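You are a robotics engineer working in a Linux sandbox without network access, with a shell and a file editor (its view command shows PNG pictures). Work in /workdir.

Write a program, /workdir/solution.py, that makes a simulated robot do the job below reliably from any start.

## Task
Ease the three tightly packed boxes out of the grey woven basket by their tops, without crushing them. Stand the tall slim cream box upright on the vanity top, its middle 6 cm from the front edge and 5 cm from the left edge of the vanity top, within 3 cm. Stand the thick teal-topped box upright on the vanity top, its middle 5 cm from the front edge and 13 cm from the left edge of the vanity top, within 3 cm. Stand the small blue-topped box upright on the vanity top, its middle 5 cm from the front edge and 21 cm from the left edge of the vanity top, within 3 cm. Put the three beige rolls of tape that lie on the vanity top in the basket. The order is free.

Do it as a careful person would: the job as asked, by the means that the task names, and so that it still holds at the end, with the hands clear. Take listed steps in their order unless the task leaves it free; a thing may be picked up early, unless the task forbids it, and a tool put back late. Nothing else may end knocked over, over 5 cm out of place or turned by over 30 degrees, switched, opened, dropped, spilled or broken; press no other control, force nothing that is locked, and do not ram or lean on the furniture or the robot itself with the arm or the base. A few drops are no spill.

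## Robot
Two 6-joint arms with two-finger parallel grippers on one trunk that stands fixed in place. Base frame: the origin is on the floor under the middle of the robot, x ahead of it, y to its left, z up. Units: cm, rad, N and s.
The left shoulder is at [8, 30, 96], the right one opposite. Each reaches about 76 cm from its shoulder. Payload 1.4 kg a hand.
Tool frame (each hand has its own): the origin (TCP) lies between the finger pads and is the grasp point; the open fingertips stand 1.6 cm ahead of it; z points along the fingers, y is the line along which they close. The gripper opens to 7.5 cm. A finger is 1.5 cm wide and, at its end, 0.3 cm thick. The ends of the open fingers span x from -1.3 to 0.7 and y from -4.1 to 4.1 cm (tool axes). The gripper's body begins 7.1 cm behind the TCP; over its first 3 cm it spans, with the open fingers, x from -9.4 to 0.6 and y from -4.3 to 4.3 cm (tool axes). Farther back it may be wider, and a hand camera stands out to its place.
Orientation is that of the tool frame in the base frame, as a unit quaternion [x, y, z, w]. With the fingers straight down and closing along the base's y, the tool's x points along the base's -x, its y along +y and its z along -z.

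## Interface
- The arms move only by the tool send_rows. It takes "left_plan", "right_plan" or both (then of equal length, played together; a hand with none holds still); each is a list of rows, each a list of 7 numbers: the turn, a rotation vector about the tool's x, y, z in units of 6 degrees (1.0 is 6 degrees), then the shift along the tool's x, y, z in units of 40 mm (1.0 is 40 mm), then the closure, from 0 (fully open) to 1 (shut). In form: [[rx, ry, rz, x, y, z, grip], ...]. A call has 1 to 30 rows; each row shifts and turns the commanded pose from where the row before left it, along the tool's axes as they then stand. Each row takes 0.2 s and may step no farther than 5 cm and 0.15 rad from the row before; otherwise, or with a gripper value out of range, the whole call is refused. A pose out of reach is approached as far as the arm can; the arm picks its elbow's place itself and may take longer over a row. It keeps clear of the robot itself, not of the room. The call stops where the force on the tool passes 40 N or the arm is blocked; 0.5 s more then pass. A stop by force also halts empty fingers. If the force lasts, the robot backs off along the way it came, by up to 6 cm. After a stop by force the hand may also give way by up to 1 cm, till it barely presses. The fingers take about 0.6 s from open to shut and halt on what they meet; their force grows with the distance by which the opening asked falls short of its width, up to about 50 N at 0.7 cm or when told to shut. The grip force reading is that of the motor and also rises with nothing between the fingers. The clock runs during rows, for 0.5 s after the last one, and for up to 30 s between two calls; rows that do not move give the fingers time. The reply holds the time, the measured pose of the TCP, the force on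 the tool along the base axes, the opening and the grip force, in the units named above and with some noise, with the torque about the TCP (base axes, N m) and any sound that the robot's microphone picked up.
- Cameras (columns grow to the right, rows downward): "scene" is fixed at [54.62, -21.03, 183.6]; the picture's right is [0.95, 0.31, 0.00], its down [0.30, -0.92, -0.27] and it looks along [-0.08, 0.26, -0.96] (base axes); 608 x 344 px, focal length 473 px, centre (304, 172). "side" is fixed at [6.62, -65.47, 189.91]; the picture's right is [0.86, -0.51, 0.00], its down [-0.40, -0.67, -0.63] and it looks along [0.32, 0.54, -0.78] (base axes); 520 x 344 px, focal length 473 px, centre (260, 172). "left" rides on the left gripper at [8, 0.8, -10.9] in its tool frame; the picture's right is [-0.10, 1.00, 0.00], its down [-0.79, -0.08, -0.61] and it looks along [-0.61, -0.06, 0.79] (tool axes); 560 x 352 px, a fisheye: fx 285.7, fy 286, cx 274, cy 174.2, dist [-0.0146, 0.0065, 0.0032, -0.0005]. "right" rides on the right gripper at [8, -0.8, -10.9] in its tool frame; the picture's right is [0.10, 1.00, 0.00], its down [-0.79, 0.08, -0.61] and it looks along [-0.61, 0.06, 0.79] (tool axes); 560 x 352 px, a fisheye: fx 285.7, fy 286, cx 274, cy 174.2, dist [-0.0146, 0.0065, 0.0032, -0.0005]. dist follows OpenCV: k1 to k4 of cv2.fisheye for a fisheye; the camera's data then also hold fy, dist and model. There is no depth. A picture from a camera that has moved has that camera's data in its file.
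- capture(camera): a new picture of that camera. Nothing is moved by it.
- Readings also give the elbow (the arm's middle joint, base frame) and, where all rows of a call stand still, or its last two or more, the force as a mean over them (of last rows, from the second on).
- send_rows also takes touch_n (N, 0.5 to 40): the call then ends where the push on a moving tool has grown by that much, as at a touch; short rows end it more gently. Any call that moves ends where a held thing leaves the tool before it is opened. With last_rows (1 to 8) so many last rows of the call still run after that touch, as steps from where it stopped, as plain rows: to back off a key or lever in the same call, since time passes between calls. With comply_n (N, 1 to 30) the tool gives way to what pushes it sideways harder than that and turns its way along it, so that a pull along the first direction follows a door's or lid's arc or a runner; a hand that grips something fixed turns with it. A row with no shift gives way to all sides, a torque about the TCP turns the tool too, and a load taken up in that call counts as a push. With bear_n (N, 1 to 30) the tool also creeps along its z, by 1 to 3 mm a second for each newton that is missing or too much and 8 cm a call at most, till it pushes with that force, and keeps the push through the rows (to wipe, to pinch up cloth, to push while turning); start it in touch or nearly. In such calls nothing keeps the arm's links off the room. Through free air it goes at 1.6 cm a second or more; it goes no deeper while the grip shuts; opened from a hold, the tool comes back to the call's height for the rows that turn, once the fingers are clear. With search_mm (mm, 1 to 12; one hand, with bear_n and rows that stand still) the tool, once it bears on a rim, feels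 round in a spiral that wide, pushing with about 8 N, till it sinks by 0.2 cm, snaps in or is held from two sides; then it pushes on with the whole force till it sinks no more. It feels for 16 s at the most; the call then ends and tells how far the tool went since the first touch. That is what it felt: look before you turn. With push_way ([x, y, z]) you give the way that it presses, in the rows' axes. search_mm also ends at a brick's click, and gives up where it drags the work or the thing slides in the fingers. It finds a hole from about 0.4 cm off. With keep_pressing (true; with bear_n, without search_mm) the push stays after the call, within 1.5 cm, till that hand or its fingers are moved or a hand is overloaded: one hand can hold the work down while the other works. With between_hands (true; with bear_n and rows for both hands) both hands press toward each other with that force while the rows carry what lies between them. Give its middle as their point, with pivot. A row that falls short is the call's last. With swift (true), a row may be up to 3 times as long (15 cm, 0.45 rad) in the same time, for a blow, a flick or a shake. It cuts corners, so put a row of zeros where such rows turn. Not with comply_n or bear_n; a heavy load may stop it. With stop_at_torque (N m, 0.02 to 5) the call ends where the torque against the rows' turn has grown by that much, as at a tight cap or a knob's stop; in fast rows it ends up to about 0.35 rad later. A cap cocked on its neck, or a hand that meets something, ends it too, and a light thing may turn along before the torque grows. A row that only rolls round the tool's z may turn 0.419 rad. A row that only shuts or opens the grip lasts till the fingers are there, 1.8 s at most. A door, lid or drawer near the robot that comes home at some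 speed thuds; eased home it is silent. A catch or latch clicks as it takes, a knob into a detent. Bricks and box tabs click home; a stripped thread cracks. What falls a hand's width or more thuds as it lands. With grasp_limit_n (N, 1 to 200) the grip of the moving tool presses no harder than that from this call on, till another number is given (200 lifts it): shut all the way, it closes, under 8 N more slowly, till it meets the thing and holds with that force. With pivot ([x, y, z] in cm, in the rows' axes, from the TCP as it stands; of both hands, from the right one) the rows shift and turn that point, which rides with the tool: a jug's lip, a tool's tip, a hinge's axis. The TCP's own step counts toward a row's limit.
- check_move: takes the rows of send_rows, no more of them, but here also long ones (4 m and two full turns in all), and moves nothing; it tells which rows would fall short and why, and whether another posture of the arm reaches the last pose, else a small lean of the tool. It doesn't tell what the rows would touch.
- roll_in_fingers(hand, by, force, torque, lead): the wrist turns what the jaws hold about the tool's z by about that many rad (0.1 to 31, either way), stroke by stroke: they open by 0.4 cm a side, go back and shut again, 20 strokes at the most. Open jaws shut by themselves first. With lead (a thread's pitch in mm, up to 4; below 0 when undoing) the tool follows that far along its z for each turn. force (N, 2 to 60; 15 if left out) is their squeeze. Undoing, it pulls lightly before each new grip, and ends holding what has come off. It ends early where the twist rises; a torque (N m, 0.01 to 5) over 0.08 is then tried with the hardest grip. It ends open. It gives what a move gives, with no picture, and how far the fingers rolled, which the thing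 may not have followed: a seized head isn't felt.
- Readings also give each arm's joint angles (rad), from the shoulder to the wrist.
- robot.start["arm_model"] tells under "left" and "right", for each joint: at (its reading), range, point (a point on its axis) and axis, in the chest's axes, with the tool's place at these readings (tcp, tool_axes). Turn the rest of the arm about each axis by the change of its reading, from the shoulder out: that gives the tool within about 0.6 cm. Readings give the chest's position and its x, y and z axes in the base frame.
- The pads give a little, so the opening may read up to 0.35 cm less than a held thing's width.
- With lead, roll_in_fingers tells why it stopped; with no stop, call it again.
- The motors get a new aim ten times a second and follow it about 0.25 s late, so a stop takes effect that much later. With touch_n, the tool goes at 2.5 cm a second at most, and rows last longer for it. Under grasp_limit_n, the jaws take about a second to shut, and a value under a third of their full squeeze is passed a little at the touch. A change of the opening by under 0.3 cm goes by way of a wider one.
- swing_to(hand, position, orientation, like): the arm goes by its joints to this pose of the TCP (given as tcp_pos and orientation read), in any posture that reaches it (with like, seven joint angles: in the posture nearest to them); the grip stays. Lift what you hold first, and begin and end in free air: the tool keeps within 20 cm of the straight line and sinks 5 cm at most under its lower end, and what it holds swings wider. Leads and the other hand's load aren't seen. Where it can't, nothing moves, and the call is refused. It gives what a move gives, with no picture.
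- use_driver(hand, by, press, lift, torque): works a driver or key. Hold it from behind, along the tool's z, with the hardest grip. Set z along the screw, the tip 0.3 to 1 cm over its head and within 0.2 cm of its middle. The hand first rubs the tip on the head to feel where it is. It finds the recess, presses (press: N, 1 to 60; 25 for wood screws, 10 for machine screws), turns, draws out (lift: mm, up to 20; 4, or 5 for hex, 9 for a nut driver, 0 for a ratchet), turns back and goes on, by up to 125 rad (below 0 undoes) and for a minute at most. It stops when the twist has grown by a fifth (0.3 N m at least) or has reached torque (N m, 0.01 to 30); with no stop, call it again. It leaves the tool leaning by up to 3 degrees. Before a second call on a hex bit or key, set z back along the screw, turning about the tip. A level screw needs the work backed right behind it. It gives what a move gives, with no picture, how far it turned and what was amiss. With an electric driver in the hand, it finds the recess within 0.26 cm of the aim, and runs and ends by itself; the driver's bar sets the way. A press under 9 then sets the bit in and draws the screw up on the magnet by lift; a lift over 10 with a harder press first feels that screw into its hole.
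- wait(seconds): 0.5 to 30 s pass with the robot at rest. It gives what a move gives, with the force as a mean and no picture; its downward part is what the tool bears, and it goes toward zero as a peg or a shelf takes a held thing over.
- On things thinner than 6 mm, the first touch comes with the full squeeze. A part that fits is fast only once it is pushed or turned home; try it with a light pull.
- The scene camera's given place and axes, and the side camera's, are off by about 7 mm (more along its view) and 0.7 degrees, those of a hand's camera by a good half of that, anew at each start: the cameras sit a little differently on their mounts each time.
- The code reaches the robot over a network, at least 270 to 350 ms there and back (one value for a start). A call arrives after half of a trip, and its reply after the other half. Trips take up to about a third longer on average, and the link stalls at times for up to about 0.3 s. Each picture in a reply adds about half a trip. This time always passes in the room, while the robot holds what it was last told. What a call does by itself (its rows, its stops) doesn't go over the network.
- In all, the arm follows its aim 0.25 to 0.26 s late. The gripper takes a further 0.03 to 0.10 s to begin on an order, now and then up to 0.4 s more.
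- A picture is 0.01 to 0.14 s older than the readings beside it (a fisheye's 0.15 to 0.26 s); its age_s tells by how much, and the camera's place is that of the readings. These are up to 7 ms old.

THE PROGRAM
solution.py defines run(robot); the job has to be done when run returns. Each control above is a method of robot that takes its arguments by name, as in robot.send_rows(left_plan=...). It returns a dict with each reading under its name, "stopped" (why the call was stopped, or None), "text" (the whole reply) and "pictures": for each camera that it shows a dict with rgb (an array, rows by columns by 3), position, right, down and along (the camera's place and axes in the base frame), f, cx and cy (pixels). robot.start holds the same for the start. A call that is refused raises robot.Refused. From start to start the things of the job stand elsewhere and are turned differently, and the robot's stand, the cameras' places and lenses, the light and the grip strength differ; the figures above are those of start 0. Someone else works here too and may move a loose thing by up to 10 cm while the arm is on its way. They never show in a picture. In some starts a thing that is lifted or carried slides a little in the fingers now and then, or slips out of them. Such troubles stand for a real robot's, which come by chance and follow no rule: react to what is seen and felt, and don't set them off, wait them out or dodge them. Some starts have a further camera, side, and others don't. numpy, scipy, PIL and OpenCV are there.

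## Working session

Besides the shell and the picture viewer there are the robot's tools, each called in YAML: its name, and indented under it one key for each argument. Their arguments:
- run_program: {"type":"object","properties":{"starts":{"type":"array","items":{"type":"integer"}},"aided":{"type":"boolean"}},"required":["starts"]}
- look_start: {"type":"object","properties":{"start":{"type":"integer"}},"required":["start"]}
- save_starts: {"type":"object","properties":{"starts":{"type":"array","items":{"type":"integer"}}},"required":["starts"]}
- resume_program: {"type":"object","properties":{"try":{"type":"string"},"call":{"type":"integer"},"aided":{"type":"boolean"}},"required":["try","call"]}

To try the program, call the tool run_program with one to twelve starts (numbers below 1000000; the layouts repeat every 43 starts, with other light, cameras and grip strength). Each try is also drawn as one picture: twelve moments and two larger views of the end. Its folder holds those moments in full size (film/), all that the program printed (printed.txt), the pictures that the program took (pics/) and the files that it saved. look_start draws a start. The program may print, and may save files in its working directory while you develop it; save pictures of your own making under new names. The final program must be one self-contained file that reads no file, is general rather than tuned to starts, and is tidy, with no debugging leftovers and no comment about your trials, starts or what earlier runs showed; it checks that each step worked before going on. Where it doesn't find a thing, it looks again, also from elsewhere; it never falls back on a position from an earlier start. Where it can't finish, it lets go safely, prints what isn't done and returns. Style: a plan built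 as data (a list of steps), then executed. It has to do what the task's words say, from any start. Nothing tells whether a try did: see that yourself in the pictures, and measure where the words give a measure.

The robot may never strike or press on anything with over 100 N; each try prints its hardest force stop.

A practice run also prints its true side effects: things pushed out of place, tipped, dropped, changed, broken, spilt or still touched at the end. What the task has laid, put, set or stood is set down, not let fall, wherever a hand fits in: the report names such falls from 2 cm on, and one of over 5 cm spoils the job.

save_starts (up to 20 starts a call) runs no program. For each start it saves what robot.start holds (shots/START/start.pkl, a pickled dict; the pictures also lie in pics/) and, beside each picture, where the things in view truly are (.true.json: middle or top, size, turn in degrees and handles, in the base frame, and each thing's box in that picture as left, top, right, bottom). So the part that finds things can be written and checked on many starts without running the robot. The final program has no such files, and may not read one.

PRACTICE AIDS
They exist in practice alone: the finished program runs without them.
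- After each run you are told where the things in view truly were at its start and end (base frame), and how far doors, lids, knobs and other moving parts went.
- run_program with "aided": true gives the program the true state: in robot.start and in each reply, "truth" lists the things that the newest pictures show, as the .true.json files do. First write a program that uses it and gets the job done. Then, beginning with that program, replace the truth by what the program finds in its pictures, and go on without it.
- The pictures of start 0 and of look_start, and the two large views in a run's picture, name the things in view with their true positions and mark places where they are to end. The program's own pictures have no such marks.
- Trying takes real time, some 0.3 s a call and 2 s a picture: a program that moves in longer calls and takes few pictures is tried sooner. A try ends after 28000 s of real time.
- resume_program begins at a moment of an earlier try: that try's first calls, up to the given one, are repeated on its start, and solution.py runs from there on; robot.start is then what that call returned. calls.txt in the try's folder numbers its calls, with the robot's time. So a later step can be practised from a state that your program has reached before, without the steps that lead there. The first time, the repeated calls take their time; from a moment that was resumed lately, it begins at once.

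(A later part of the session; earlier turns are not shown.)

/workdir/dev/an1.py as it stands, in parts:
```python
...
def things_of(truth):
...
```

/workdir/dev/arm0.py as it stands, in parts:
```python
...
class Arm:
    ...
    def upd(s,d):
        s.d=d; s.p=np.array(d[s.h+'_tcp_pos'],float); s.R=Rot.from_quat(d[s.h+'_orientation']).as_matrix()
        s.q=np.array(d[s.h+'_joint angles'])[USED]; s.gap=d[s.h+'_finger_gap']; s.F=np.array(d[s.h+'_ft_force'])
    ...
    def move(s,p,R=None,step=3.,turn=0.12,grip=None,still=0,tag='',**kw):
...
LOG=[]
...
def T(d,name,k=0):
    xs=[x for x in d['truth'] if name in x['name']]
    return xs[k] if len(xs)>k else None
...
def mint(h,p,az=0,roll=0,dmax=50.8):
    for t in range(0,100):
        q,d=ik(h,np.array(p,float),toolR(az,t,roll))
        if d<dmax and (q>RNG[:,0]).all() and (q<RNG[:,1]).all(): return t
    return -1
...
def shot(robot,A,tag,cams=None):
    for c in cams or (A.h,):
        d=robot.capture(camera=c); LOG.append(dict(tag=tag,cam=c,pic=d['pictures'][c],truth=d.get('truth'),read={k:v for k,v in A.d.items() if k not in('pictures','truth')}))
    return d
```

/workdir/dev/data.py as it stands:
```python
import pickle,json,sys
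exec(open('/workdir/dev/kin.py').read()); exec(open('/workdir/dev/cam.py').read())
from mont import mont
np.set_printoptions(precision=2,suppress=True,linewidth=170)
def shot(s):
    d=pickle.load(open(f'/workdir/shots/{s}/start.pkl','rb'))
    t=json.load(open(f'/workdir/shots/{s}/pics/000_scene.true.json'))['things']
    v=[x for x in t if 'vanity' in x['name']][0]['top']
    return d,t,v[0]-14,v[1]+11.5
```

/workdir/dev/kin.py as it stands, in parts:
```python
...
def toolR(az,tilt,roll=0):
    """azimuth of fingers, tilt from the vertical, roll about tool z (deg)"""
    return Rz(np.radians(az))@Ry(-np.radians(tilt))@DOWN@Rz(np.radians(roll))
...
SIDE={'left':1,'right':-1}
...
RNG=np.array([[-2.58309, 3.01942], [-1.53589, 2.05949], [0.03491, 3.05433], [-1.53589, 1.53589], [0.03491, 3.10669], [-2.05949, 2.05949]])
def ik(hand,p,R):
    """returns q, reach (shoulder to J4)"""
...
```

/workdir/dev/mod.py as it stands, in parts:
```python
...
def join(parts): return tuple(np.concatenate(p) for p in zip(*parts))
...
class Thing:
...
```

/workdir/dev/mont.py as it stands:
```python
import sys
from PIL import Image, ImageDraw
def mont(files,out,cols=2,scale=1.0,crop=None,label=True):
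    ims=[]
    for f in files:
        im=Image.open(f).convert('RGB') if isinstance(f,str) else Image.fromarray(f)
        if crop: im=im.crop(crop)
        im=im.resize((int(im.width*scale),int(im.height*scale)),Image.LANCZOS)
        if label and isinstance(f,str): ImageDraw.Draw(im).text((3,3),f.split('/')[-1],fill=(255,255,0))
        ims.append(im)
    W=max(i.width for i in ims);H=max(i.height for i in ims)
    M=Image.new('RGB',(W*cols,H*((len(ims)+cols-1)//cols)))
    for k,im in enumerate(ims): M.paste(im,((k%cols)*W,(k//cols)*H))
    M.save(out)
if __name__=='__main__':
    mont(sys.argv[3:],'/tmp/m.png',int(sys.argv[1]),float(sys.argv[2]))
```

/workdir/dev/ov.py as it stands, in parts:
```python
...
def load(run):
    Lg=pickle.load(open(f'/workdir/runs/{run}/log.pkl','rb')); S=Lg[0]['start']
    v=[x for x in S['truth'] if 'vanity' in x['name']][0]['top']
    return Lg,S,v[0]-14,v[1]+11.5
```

View /tmp/m.png

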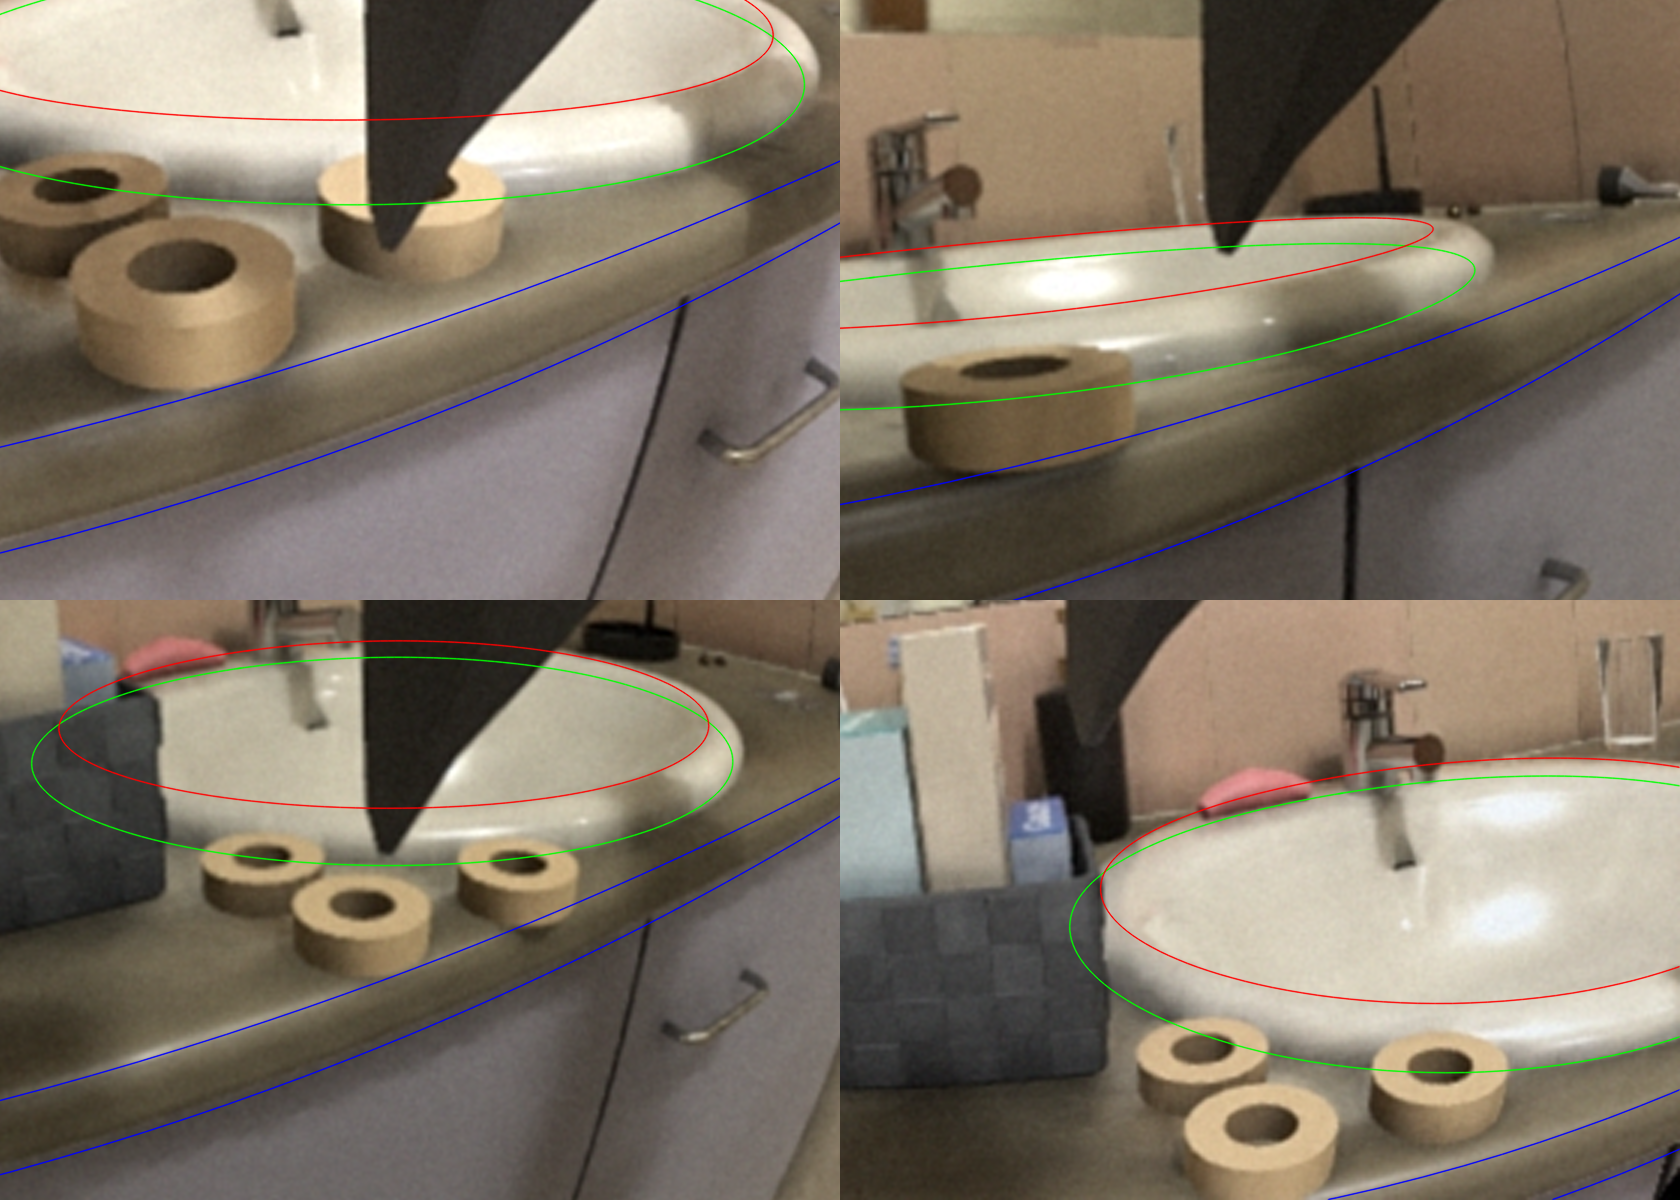

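```bash
cd /workdir/dev; cat > col.py <<'E'
def grid(a,b,c,d,step):
    a,b,c,d=(np.array(v,float) for v in (a,b,c,d))
    m=int(max(np.linalg.norm(b-a),np.linalg.norm(d-c))/step)+2; n=int(max(np.linalg.norm(c-a),np.linalg.norm(d-b))/step)+2
    return np.linspace(np.linspace(a,b,m),np.linspace(c,d,m),n).reshape(-1,3)
def _finger():
    secs=[(1.6,-0.75,0.3,0.3),(-1.45,-2.8,0.62,0.4),(-5.2,-5.3,2.3,0.5),(-7.1,-6.0,2.3,2.0)]; P=[]
    ring=lambda z,x,w,v:[(0.72,0,z),(0.72,w,z),(x,v,z),(x,0,z)]
    for s0,s1 in zip(secs[:-1],secs[1:]):
        a,b=ring(*s0),ring(*s1)
        for i in range(4): P.append(grid(a[i],a[(i+1)%4],b[i],b[(i+1)%4],0.9))
    return np.unique(np.concatenate(P).round(2),axis=0)
FING=_finger()
def _body():
    P=[grid((0.65,-4.3,-7.1),(0.65,4.3,-7.1),(0.65,-4.3,-10),(0.65,4.3,-10),1.2),grid((0.65,-4.3,-7.1),(0.65,4.3,-7.1),(-9.4,-4.3,-7.1),(-9.4,4.3,-7.1),1.6)]
    P+=[grid((0.65,y,-7.1),(-9.4,y,-7.1),(0.65,y,-10),(-9.4,y,-10),1.4) for y in (-4.3,4.3)]
    P=np.concatenate(P); B=[np.c_[P,np.zeros(len(P))]]
    B.append([[-4.4,0,z,3.3] for z in (-12,-14.5,-17,-20)]); B.append([[x,0.4,-12.5,0.9] for x in np.arange(-1,8,1.2)]); B.append([[8.7,0.8,-11.9,1.6]])
    return np.concatenate(B)
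BODY=_body()
def cloud(hand,gap):
    f=FING+[0,gap/2,0]; P=np.r_[f,f*[1,-1,1]]
    return np.r_[np.c_[P,np.zeros(len(P))],BODY*[1,SIDE[hand],1,1]]
def sd_box(q,h):
    d=np.abs(q)-h; return np.linalg.norm(np.maximum(d,0),axis=-1)+np.minimum(d.max(-1),0)
def sd_thing(t,P):
    q=(P-t.pos)@t.R; h=t.size/2
    if t.kind=='roll': return sd_box(np.stack([np.hypot(q[...,0],q[...,1]),q[...,2]],-1),h[1:])
    if t.kind=='basket': return np.maximum(sd_box(q,h),-sd_box(q-[0,0,20.4],h+[-.4,-.4,20]))
    return sd_box(q,h)
def sd_room(P,F,L):
    q=P-[F,L,85]
    top=sd_box(q-[50,0,-50],np.array([50,200,50]))
    wall=sd_box(q-[48,49.2,-27.2],np.array([50,50,50]))
    shelf=sd_box(q-[53,50.3,0],np.array([50,50,45]))
    e=np.hypot((q[...,0]-26.5)/23.5,(q[...,1]+49.7)/26.7); r=np.maximum((e-1)*25+1.8,0)
    basin=np.hypot(r,np.maximum(q[...,2],0))-1.9
    return dict(top=top,wall=np.minimum(wall,shelf),basin=basin)
E
cat > ev1.py <<'E'
from an1 import *
exec(open('col.py').read())
print(len(cloud('left',6)))
def reach(h,p,R):
    q,d=ik(h,p,R); return d<50.8 and (q>RNG[:,0]+.05).all() and (q<RNG[:,1]-.05).all()
def clear(h,p,R,gap,obs,F,L,skip=('top',)):
    C=cloud(h,gap); P=C[:,:3]@R.T+p; d={t.name[:6]:(sd_thing(t,P)-C[:,3]).min() for t in obs}
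    d.update({k:(v-C[:,3]).min() for k,v in sd_room(P,F,L).items() if k not in skip})
    k=min(d,key=d.get); return d[k],k
def goal(F,L,g=(4.5,21.5),t=(4.7,11.8)):
    return [Thing('cream','box',(8.8,3,18.2),(F+6.5,L-5.7,94.1)),Thing('teal','box',(9,5.4,14.8),(F+t[0],L-t[1],92.4)),Thing('gauze','box',(6.2,2.4,9.8),(F+g[0],L-g[1],89.9))]
if __name__=='__main__':
  done=set()
  for s in range(43):
    d,t,F,L=shot(s)
    if (F,L) in done: continue
    done.add((F,L)); th=things_of(t); bk=[x for x in th if x.kind=='basket']; rolls=sorted([x for x in th if x.kind=='roll'],key=lambda x:-x.pos[0]); r=rolls[0]
    out=[]
    for tag,obs in (('start',[x for x in th if x is not r]),('noGauze',bk+goal(F,L)[:2]+rolls[1:]),('end',bk+goal(F,L)),('endL',bk+goal(F,L,(3.8,19.5)))):
      for h in ('left','right'):
        best=(-9,)
        for az in range(-60,70,5):
            for tl in range(10,76,5):
                R=toolR(az,tl); p=r.pos+[0,0,1.0]-0.8*R[:,2]*[1,1,0]
                if reach(h,p,R):
                    c=clear(h,p,R,6.4,obs,F,L)
                    if c[0]>best[0]+.02: best=(c[0],c[1],az,tl)
        out.append(f'{tag if h=="left" else ""} {h[0]} '+('%.1f %s %d/%d'%(best[0],best[1][:3],*best[2:]) if len(best)>1 else '-'))
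    print(s,F,L,(r.pos-[F,L,0])[:2],' |'.join(out))
E
time python ev1.py
```

```text
729
0 52.0 20.0 [  8.5 -27.5] start l 0.3 wov 0/75 | r 0.3 wov 0/75 |noGauze l 0.3 wov 0/75 | r 0.3 wov 0/75 |end l 0.2 bas 10/65 | r 0.2 bas 10/55 |endL l 0.3 wov 0/75 | r 0.3 wov 0/75
1 52.0 25.0 [  8.5 -26.4] start l 0.9 wov 10/65 | r 0.9 wov 10/65 |noGauze l 0.9 wov 10/65 | r 0.9 wov 10/65 |end l 0.3 gau 20/65 | r 0.5 bas 45/75 |endL l 0.9 wov 10/65 | r 0.9 wov 10/65
4 47.0 25.0 [  8.5 -27.5] start l 0.3 wov 0/75 | r 0.3 wov 0/75 |noGauze l 0.3 wov 0/75 | r 0.3 wov 0/75 |end l 0.2 bas 10/55 | r 0.2 bas 10/55 |endL l 0.3 wov 0/75 | r 0.3 wov 0/75
6 57.0 25.0 [  8.5 -26.1] start l 1.0 bas 15/65 | r 0.9 bas 15/55 |noGauze l 1.0 bas 15/65 | r 0.9 bas 15/55 |end l -0.0 gau 20/70 | r 0.7 bas 60/55 |endL l 0.9 wov 10/75 | r 0.9 wov 10/75
8 52.0 30.0 [  8.5 -27.5] start l 0.3 wov 0/75 | r 0.3 wov 0/75 |noGauze l 0.3 wov 0/75 | r 0.3 wov 0/75 |end l 0.2 bas 10/55 | r 0.2 bas 10/55 |endL l 0.3 wov 0/75 | r 0.3 wov 0/75
11 47.0 30.0 [  8.5 -27.5] start l 0.3 wov 0/75 | r 0.3 wov 0/75 |noGauze l 0.3 wov 0/75 | r 0.3 wov 0/75 |end l 0.2 bas 10/55 | r 0.2 bas 10/55 |endL l 0.3 wov 0/75 | r 0.3 wov 0/75
12 57.0 20.0 [  8.5 -27.5] start l 0.3 wov 0/75 | r 0.3 wov 0/75 |noGauze l 0.3 wov 0/75 | r 0.3 wov 0/75 |end l -0.2 gau 5/70 | r 0.2 bas 10/55 |endL l 0.3 wov 0/75 | r 0.3 wov 0/75
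18 57.0 30.0 [  8.5 -26. ] start l 1.0 bas 15/55 | r 1.0 bas 15/55 |noGauze l 1.0 bas 15/55 | r 1.0 bas 15/55 |end l -0.1 gau 20/65 | r 0.6 gau 60/60 |endL l 1.0 bas 15/55 | r 1.0 bas 15/55
24 52.0 15.0 [  8.5 -26.6] start l 0.7 bas 10/75 | r 0.8 bas 10/60 |noGauze l 0.7 bas 10/75 | r 0.8 bas 10/60 |end l -0.3 gau 10/75 | r 0.4 gau 20/60 |endL l 0.7 bas 10/75 | r 0.8 bas 10/60
35 47.0 20.0 [  8.5 -26. ] start l 1.0 bas 15/55 | r 1.0 bas 15/55 |noGauze l 1.0 bas 15/55 | r 1.0 bas 15/55 |end l -0.1 gau 20/65 | r 0.8 bas 65/35 |endL l 1.0 bas 15/55 | r 1.0 bas 15/55
real	0m9.254s
user	0m9.323s
sys	0m0.100s
```

```bash
cd /workdir/dev; cat > ex7.py <<'E'
def run(robot):
    A=Arm(robot,'left',LOG); S=robot.start; rng=np.random.default_rng(1)
    v=T(S,'vanity')['top']; F=v[0]-14; L=v[1]+11.5
    A.move([min(A.p[0],30),A.p[1]-4,100],toolR(0,10)); A.move([F-10,L-20,108],toolR(0,50))
    rec=[]
    for c,n in (((F+2,L-22,110),22),((F-9,L-25,96),22)):
        c=np.array(c,float); p=c; az,t=0,58
        for k in range(n):
            s=rng.choice([0.3,1,3]); 
            if k%3==0: v=rng.normal(size=3); v/=np.linalg.norm(v); w=rng.normal(size=3)*[2,2,0]*(rng.random()<.5)
            p=np.clip(p+s*v,c-4,c+4); az+=w[0]; t=max(t+w[1],mint('left',p,az)+1)
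            d=A.move(p,toolR(az,t),step=[3,1][k%2]); qc=ik('left',A.cp,A.cR)[0]; q1=ik('left',A.p,A.R)[0]; qa=A.q.copy()
            if k%4==0: A.upd(robot.wait(seconds=1))
            rec.append((qc,q1,qa,A.q.copy(),A.cp,A.p,A.F))
    pickle.dump((rec,S['arm_model']),open('log.pkl','wb'))
E
cat kin.py arm0.py ex7.py > ../solution.py
```

```text
(no output)
```

run_program:
  starts: [3,14,18]
  aided: true

```text
start 3: the program ran to its end; ended at 79 s after 58 calls; force stops 0; side effects: none; picture: runs/011_start3/film.png
truly, at the start (base frame, cm): scent refill box middle [67.2, 6.2, 94.5], turned 0.0 degrees; vanity top left end top [66.0, 13.5, 85.0], turned -90.0 degrees; cotton buds box middle [67.2, 10.6, 92.8], turned 0.0 degrees; gauze box middle [67.2, 3.3, 90.3], turned 0.0 degrees; plaster tape roll middle [60.5, -2.5, 85.8], turned -90.0 degrees; woven basket middle [67.2, 7.5, 89.4], turned -90.0 degrees; plaster tape roll middle [54.7, -3.5, 85.8], turned -90.0 degrees; plaster tape roll middle [54.4, -11.7, 85.8], turned -163.0 degrees; hand brush middle [45.2, 53.2, 74.8], turned -90.0 degrees; dustpan middle [48.2, 53.2, 73.6], turned -90.0 degrees; candle glass middle [59.8, 40.8, 111.7], turned -90.0 degrees; hand cream sachet middle [65.0, -60.0, 85.2], turned -90.0 degrees; first aid tin middle [56.2, 51.8, 111.1], turned -90.0 degrees; room spray bottle middle [60.4, 28.3, 117.9], turned -160.0 degrees; first aid tin lid middle [56.2, 51.8, 115.5], turned to -0.0 degrees (shut 0.0, open 100.0); squeezed toothpaste tube middle [56.9, -69.0, 85.9], turned -90.0 degrees
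truly, at the end (base frame, cm): scent refill box middle [67.2, 6.2, 94.5], turned 0.0 degrees; vanity top left end top [66.0, 13.5, 85.0], turned -90.0 degrees; cotton buds box middle [67.2, 10.6, 92.8], turned 0.0 degrees; gauze box middle [67.2, 3.3, 90.3], turned 0.0 degrees; plaster tape roll middle [60.5, -2.5, 85.8], turned -90.0 degrees; woven basket middle [67.2, 7.5, 89.4], turned -90.0 degrees; plaster tape roll middle [54.7, -3.5, 85.8], turned -90.0 degrees; plaster tape roll middle [54.4, -11.7, 85.8], turned -163.0 degrees; room spray bottle middle [60.4, 28.3, 117.9], turned -160.0 degrees; hand cream sachet middle [65.0, -60.0, 85.2], turned -90.0 degrees; squeezed toothpaste tube middle [56.9, -69.0, 85.9], turned -90.0 degrees; spray trigger middle [59.5, 30.8, 123.8], turned to -0.0 degrees (shut 0.0, open 22.0)
truly, parts that move: first aid tin lid turns from 0 (shut) to 100 (open) degrees: -0 at the start, -0 to -0 on the way, -0 at the end; spray trigger turns from 0 (shut) to 22 (open) degrees: -0 at the start, -0 to -0 on the way, -0 at the end; soap dispenser pump slides from 0 (shut) to 14 (open) mm: -0 at the start, -0 to -0 on the way, -0 at the end

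start 14: the program ran to its end; ended at 79 s after 58 calls; force stops 0; side effects: none; picture: runs/011_start14/film.png
truly, at the start (base frame, cm): scent refill box middle [67.2, 6.2, 94.5], turned 0.0 degrees; vanity top left end top [66.0, 13.5, 85.0], turned -90.0 degrees; cotton buds box middle [67.2, 10.6, 92.8], turned 0.0 degrees; gauze box middle [67.2, 3.3, 90.3], turned 0.0 degrees; plaster tape roll middle [60.5, -2.5, 85.8], turned -90.0 degrees; woven basket middle [67.2, 7.5, 89.4], turned -90.0 degrees; plaster tape roll middle [53.9, -3.2, 85.8], turned -1.0 degrees; plaster tape roll middle [55.7, -11.3, 85.8], turned 91.0 degrees; hand brush middle [45.2, 53.2, 74.8], turned -90.0 degrees; dustpan middle [48.2, 53.2, 73.6], turned -90.0 degrees; candle glass middle [59.8, 40.8, 111.7], turned -90.0 degrees; hand cream sachet middle [65.0, -60.0, 85.2], turned -90.0 degrees; first aid tin middle [56.2, 51.8, 111.1], turned -90.0 degrees; room spray bottle middle [60.4, 28.3, 117.9], turned -160.0 degrees; squeezed toothpaste tube middle [56.9, -69.0, 85.9], turned -90.0 degrees; first aid tin lid middle [56.2, 51.8, 115.5], turned to -0.0 degrees (shut 0.0, open 100.0)
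truly, at the end (base frame, cm): scent refill box middle [67.2, 6.2, 94.5], turned 0.0 degrees; vanity top left end top [66.0, 13.5, 85.0], turned -90.0 degrees; cotton buds box middle [67.2, 10.6, 92.8], turned 0.0 degrees; gauze box middle [67.2, 3.3, 90.3], turned 0.0 degrees; plaster tape roll middle [60.5, -2.5, 85.8], turned -90.0 degrees; woven basket middle [67.2, 7.5, 89.4], turned -90.0 degrees; plaster tape roll middle [53.9, -3.2, 85.8], turned -1.0 degrees; plaster tape roll middle [55.7, -11.3, 85.8], turned 91.0 degrees; room spray bottle middle [60.4, 28.3, 117.9], turned -160.0 degrees; hand cream sachet middle [65.0, -60.0, 85.2], turned -90.0 degrees; squeezed toothpaste tube middle [56.9, -69.0, 85.9], turned -90.0 degrees
truly, parts that move: first aid tin lid turns from 0 (shut) to 100 (open) degrees: -0 at the start, -0 to -0 on the way, -0 at the end; soap dispenser pump slides from 0 (shut) to 14 (open) mm: -0 at the start, -0 to -0 on the way, -0 at the end

start 18: the program ran to its end; ended at 82 s after 58 calls; force stops 0; side effects: none; picture: runs/011_start18/film.png
truly, at the start (base frame, cm): scent refill box middle [72.2, 12.7, 94.5], turned 0.0 degrees; vanity top left end top [71.0, 18.5, 85.0], turned -90.0 degrees; cotton buds box middle [72.2, 17.1, 92.8], turned 0.0 degrees; gauze box middle [72.2, 9.8, 90.3], turned 0.0 degrees; plaster tape roll middle [65.5, 4.0, 85.8], turned -90.0 degrees; woven basket middle [72.2, 14.0, 89.4], turned -90.0 degrees; plaster tape roll middle [59.7, 3.0, 85.8], turned -90.0 degrees; plaster tape roll middle [60.9, -3.9, 85.8], turned -1.0 degrees; hand cream sachet middle [70.0, -55.0, 85.2], turned -90.0 degrees; squeezed toothpaste tube middle [61.9, -64.0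, 85.9], turned -90.0 degrees; hand brush middle [50.2, 58.2, 74.8], turned -90.0 degrees; dustpan middle [53.2, 58.2, 73.6], turned -90.0 degrees; candle glass middle [64.8, 45.8, 111.7], turned -90.0 degrees; room spray bottle middle [65.4, 33.3, 117.9], turned -160.0 degrees; squeezed toothpaste tube cap middle [68.8, -64.0, 86.7], turned -90.0 degrees
truly, at the end (base frame, cm): scent refill box middle [72.2, 12.7, 94.5], turned 0.0 degrees; vanity top left end top [71.0, 18.5, 85.0], turned -90.0 degrees; cotton buds box middle [72.2, 17.1, 92.8], turned 0.0 degrees; gauze box middle [72.2, 9.8, 90.3], turned 0.0 degrees; plaster tape roll middle [65.5, 4.0, 85.8], turned -90.0 degrees; woven basket middle [72.2, 14.0, 89.4], turned -90.0 degrees; plaster tape roll middle [59.7, 3.0, 85.8], turned -90.0 degrees; plaster tape roll middle [60.9, -3.9, 85.8], turned -1.0 degrees; room spray bottle middle [65.4, 33.3, 117.9], turned -160.0 degrees; hand cream sachet middle [70.0, -55.0, 85.2], turned -90.0 degrees; squeezed toothpaste tube middle [61.9, -64.0, 85.9], turned -90.0 degrees; spray trigger middle [64.5, 35.8, 123.8], turned to -0.0 degrees (shut 0.0, open 22.0); squeezed toothpaste tube cap middle [68.8, -64.0, 86.7], turned -90.0 degrees
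truly, parts that move: spray trigger turns from 0 (shut) to 22 (open) degrees: -0 at the start, -0 to -0 on the way, -0 at the end; soap dispenser pump slides from 0 (shut) to 14 (open) mm: -0 at the start, -0 to -0 on the way, -0 at the end
```

```bash
cd /workdir/dev; cat > an4.py <<'E'
from data import *
import matplotlib; matplotlib.use('Agg'); import matplotlib.pyplot as plt
fig,ax=plt.subplots(3,6,figsize=(18,9))
for r,s in enumerate((3,14,18)):
    rec,am=pickle.load(open(f'/workdir/runs/011_start{s}/log.pkl','rb'))
    qc=np.array([x[0] for x in rec]); q1=np.array([x[1] for x in rec]); qa=np.array([x[2] for x in rec]); qb=np.array([x[3] for x in rec])
    print(s,'ik-read',np.degrees(q1-qa).mean(0),np.degrees(q1-qa).std(0),'creep',np.degrees(np.abs(qb-qa)[::4]).mean(0))
    for j in range(6):
        ax[r,j].scatter(np.degrees(qc[1:,j]-qb[:-1,j]),np.degrees(qc[1:,j]-qa[1:,j]),c=np.arange(len(qc)-1)>21,cmap='bwr',s=12); ax[r,j].grid(); ax[r,j].set_xlim(-6,6)
plt.tight_layout(); plt.savefig('/tmp/m.png',dpi=85)
E
python an4.py
```

```text
Traceback (most recent call last):
  File "/workdir/dev/an4.py", line 2, in <module>
    import matplotlib; matplotlib.use('Agg'); import matplotlib.pyplot as plt
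    ^^^^^^^^^^^^^^^^^
ModuleNotFoundError: No module named 'matplotlib'
```

```bash
cd /workdir/dev; cat > an4.py <<'E'
from data import *
im=np.full((3*280,6*270,3),255,np.uint8)
for r,s in enumerate((3,14,18)):
    rec,am=pickle.load(open(f'/workdir/runs/011_start{s}/log.pkl','rb'))
    qc=np.array([x[0] for x in rec]); q1=np.array([x[1] for x in rec]); qa=np.array([x[2] for x in rec]); qb=np.array([x[3] for x in rec])
    print(s,'ik-read',np.degrees(q1-qa).mean(0),np.degrees(q1-qa).std(0),'creep',np.degrees(np.abs(qb-qa)[::4]).mean(0))
    for j in range(6):
        X=np.clip(np.degrees(qc[1:,j]-qb[:-1,j]),-5,5); Y=np.degrees(qc[1:,j]-qa[1:,j]); cx,cy=135+270*j,140+280*r
        for g in range(-2,3): cv2.line(im,(cx-125,cy-60*g),(cx+125,cy-60*g),(200,200,200) if g else (0,0,0))
        cv2.line(im,(cx,cy-130),(cx,cy+130),(0,0,0))
        for k,(x,y) in enumerate(zip(X,Y)): cv2.circle(im,(int(cx+25*x),int(cy-60*y)),3,(255,0,0) if k>20 else (0,0,255),-1)
mont([im],'/tmp/m.png',1)
E
python an4.py
```

```text
3 ik-read [-0.01  0.01 -0.02  0.02  0.02 -0.  ] [0.04 0.06 0.12 0.11 0.07 0.07] creep [0.02 0.03 0.02 0.01 0.   0.  ]
14 ik-read [-0.   -0.01  0.   -0.01 -0.01 -0.02] [0.04 0.08 0.15 0.11 0.07 0.07] creep [0.03 0.01 0.01 0.01 0.01 0.  ]
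18 ik-read [-0.    0.    0.02 -0.01 -0.02 -0.  ] [0.04 0.07 0.13 0.11 0.06 0.06] creep [0.   0.01 0.04 0.01 0.   0.  ]
```

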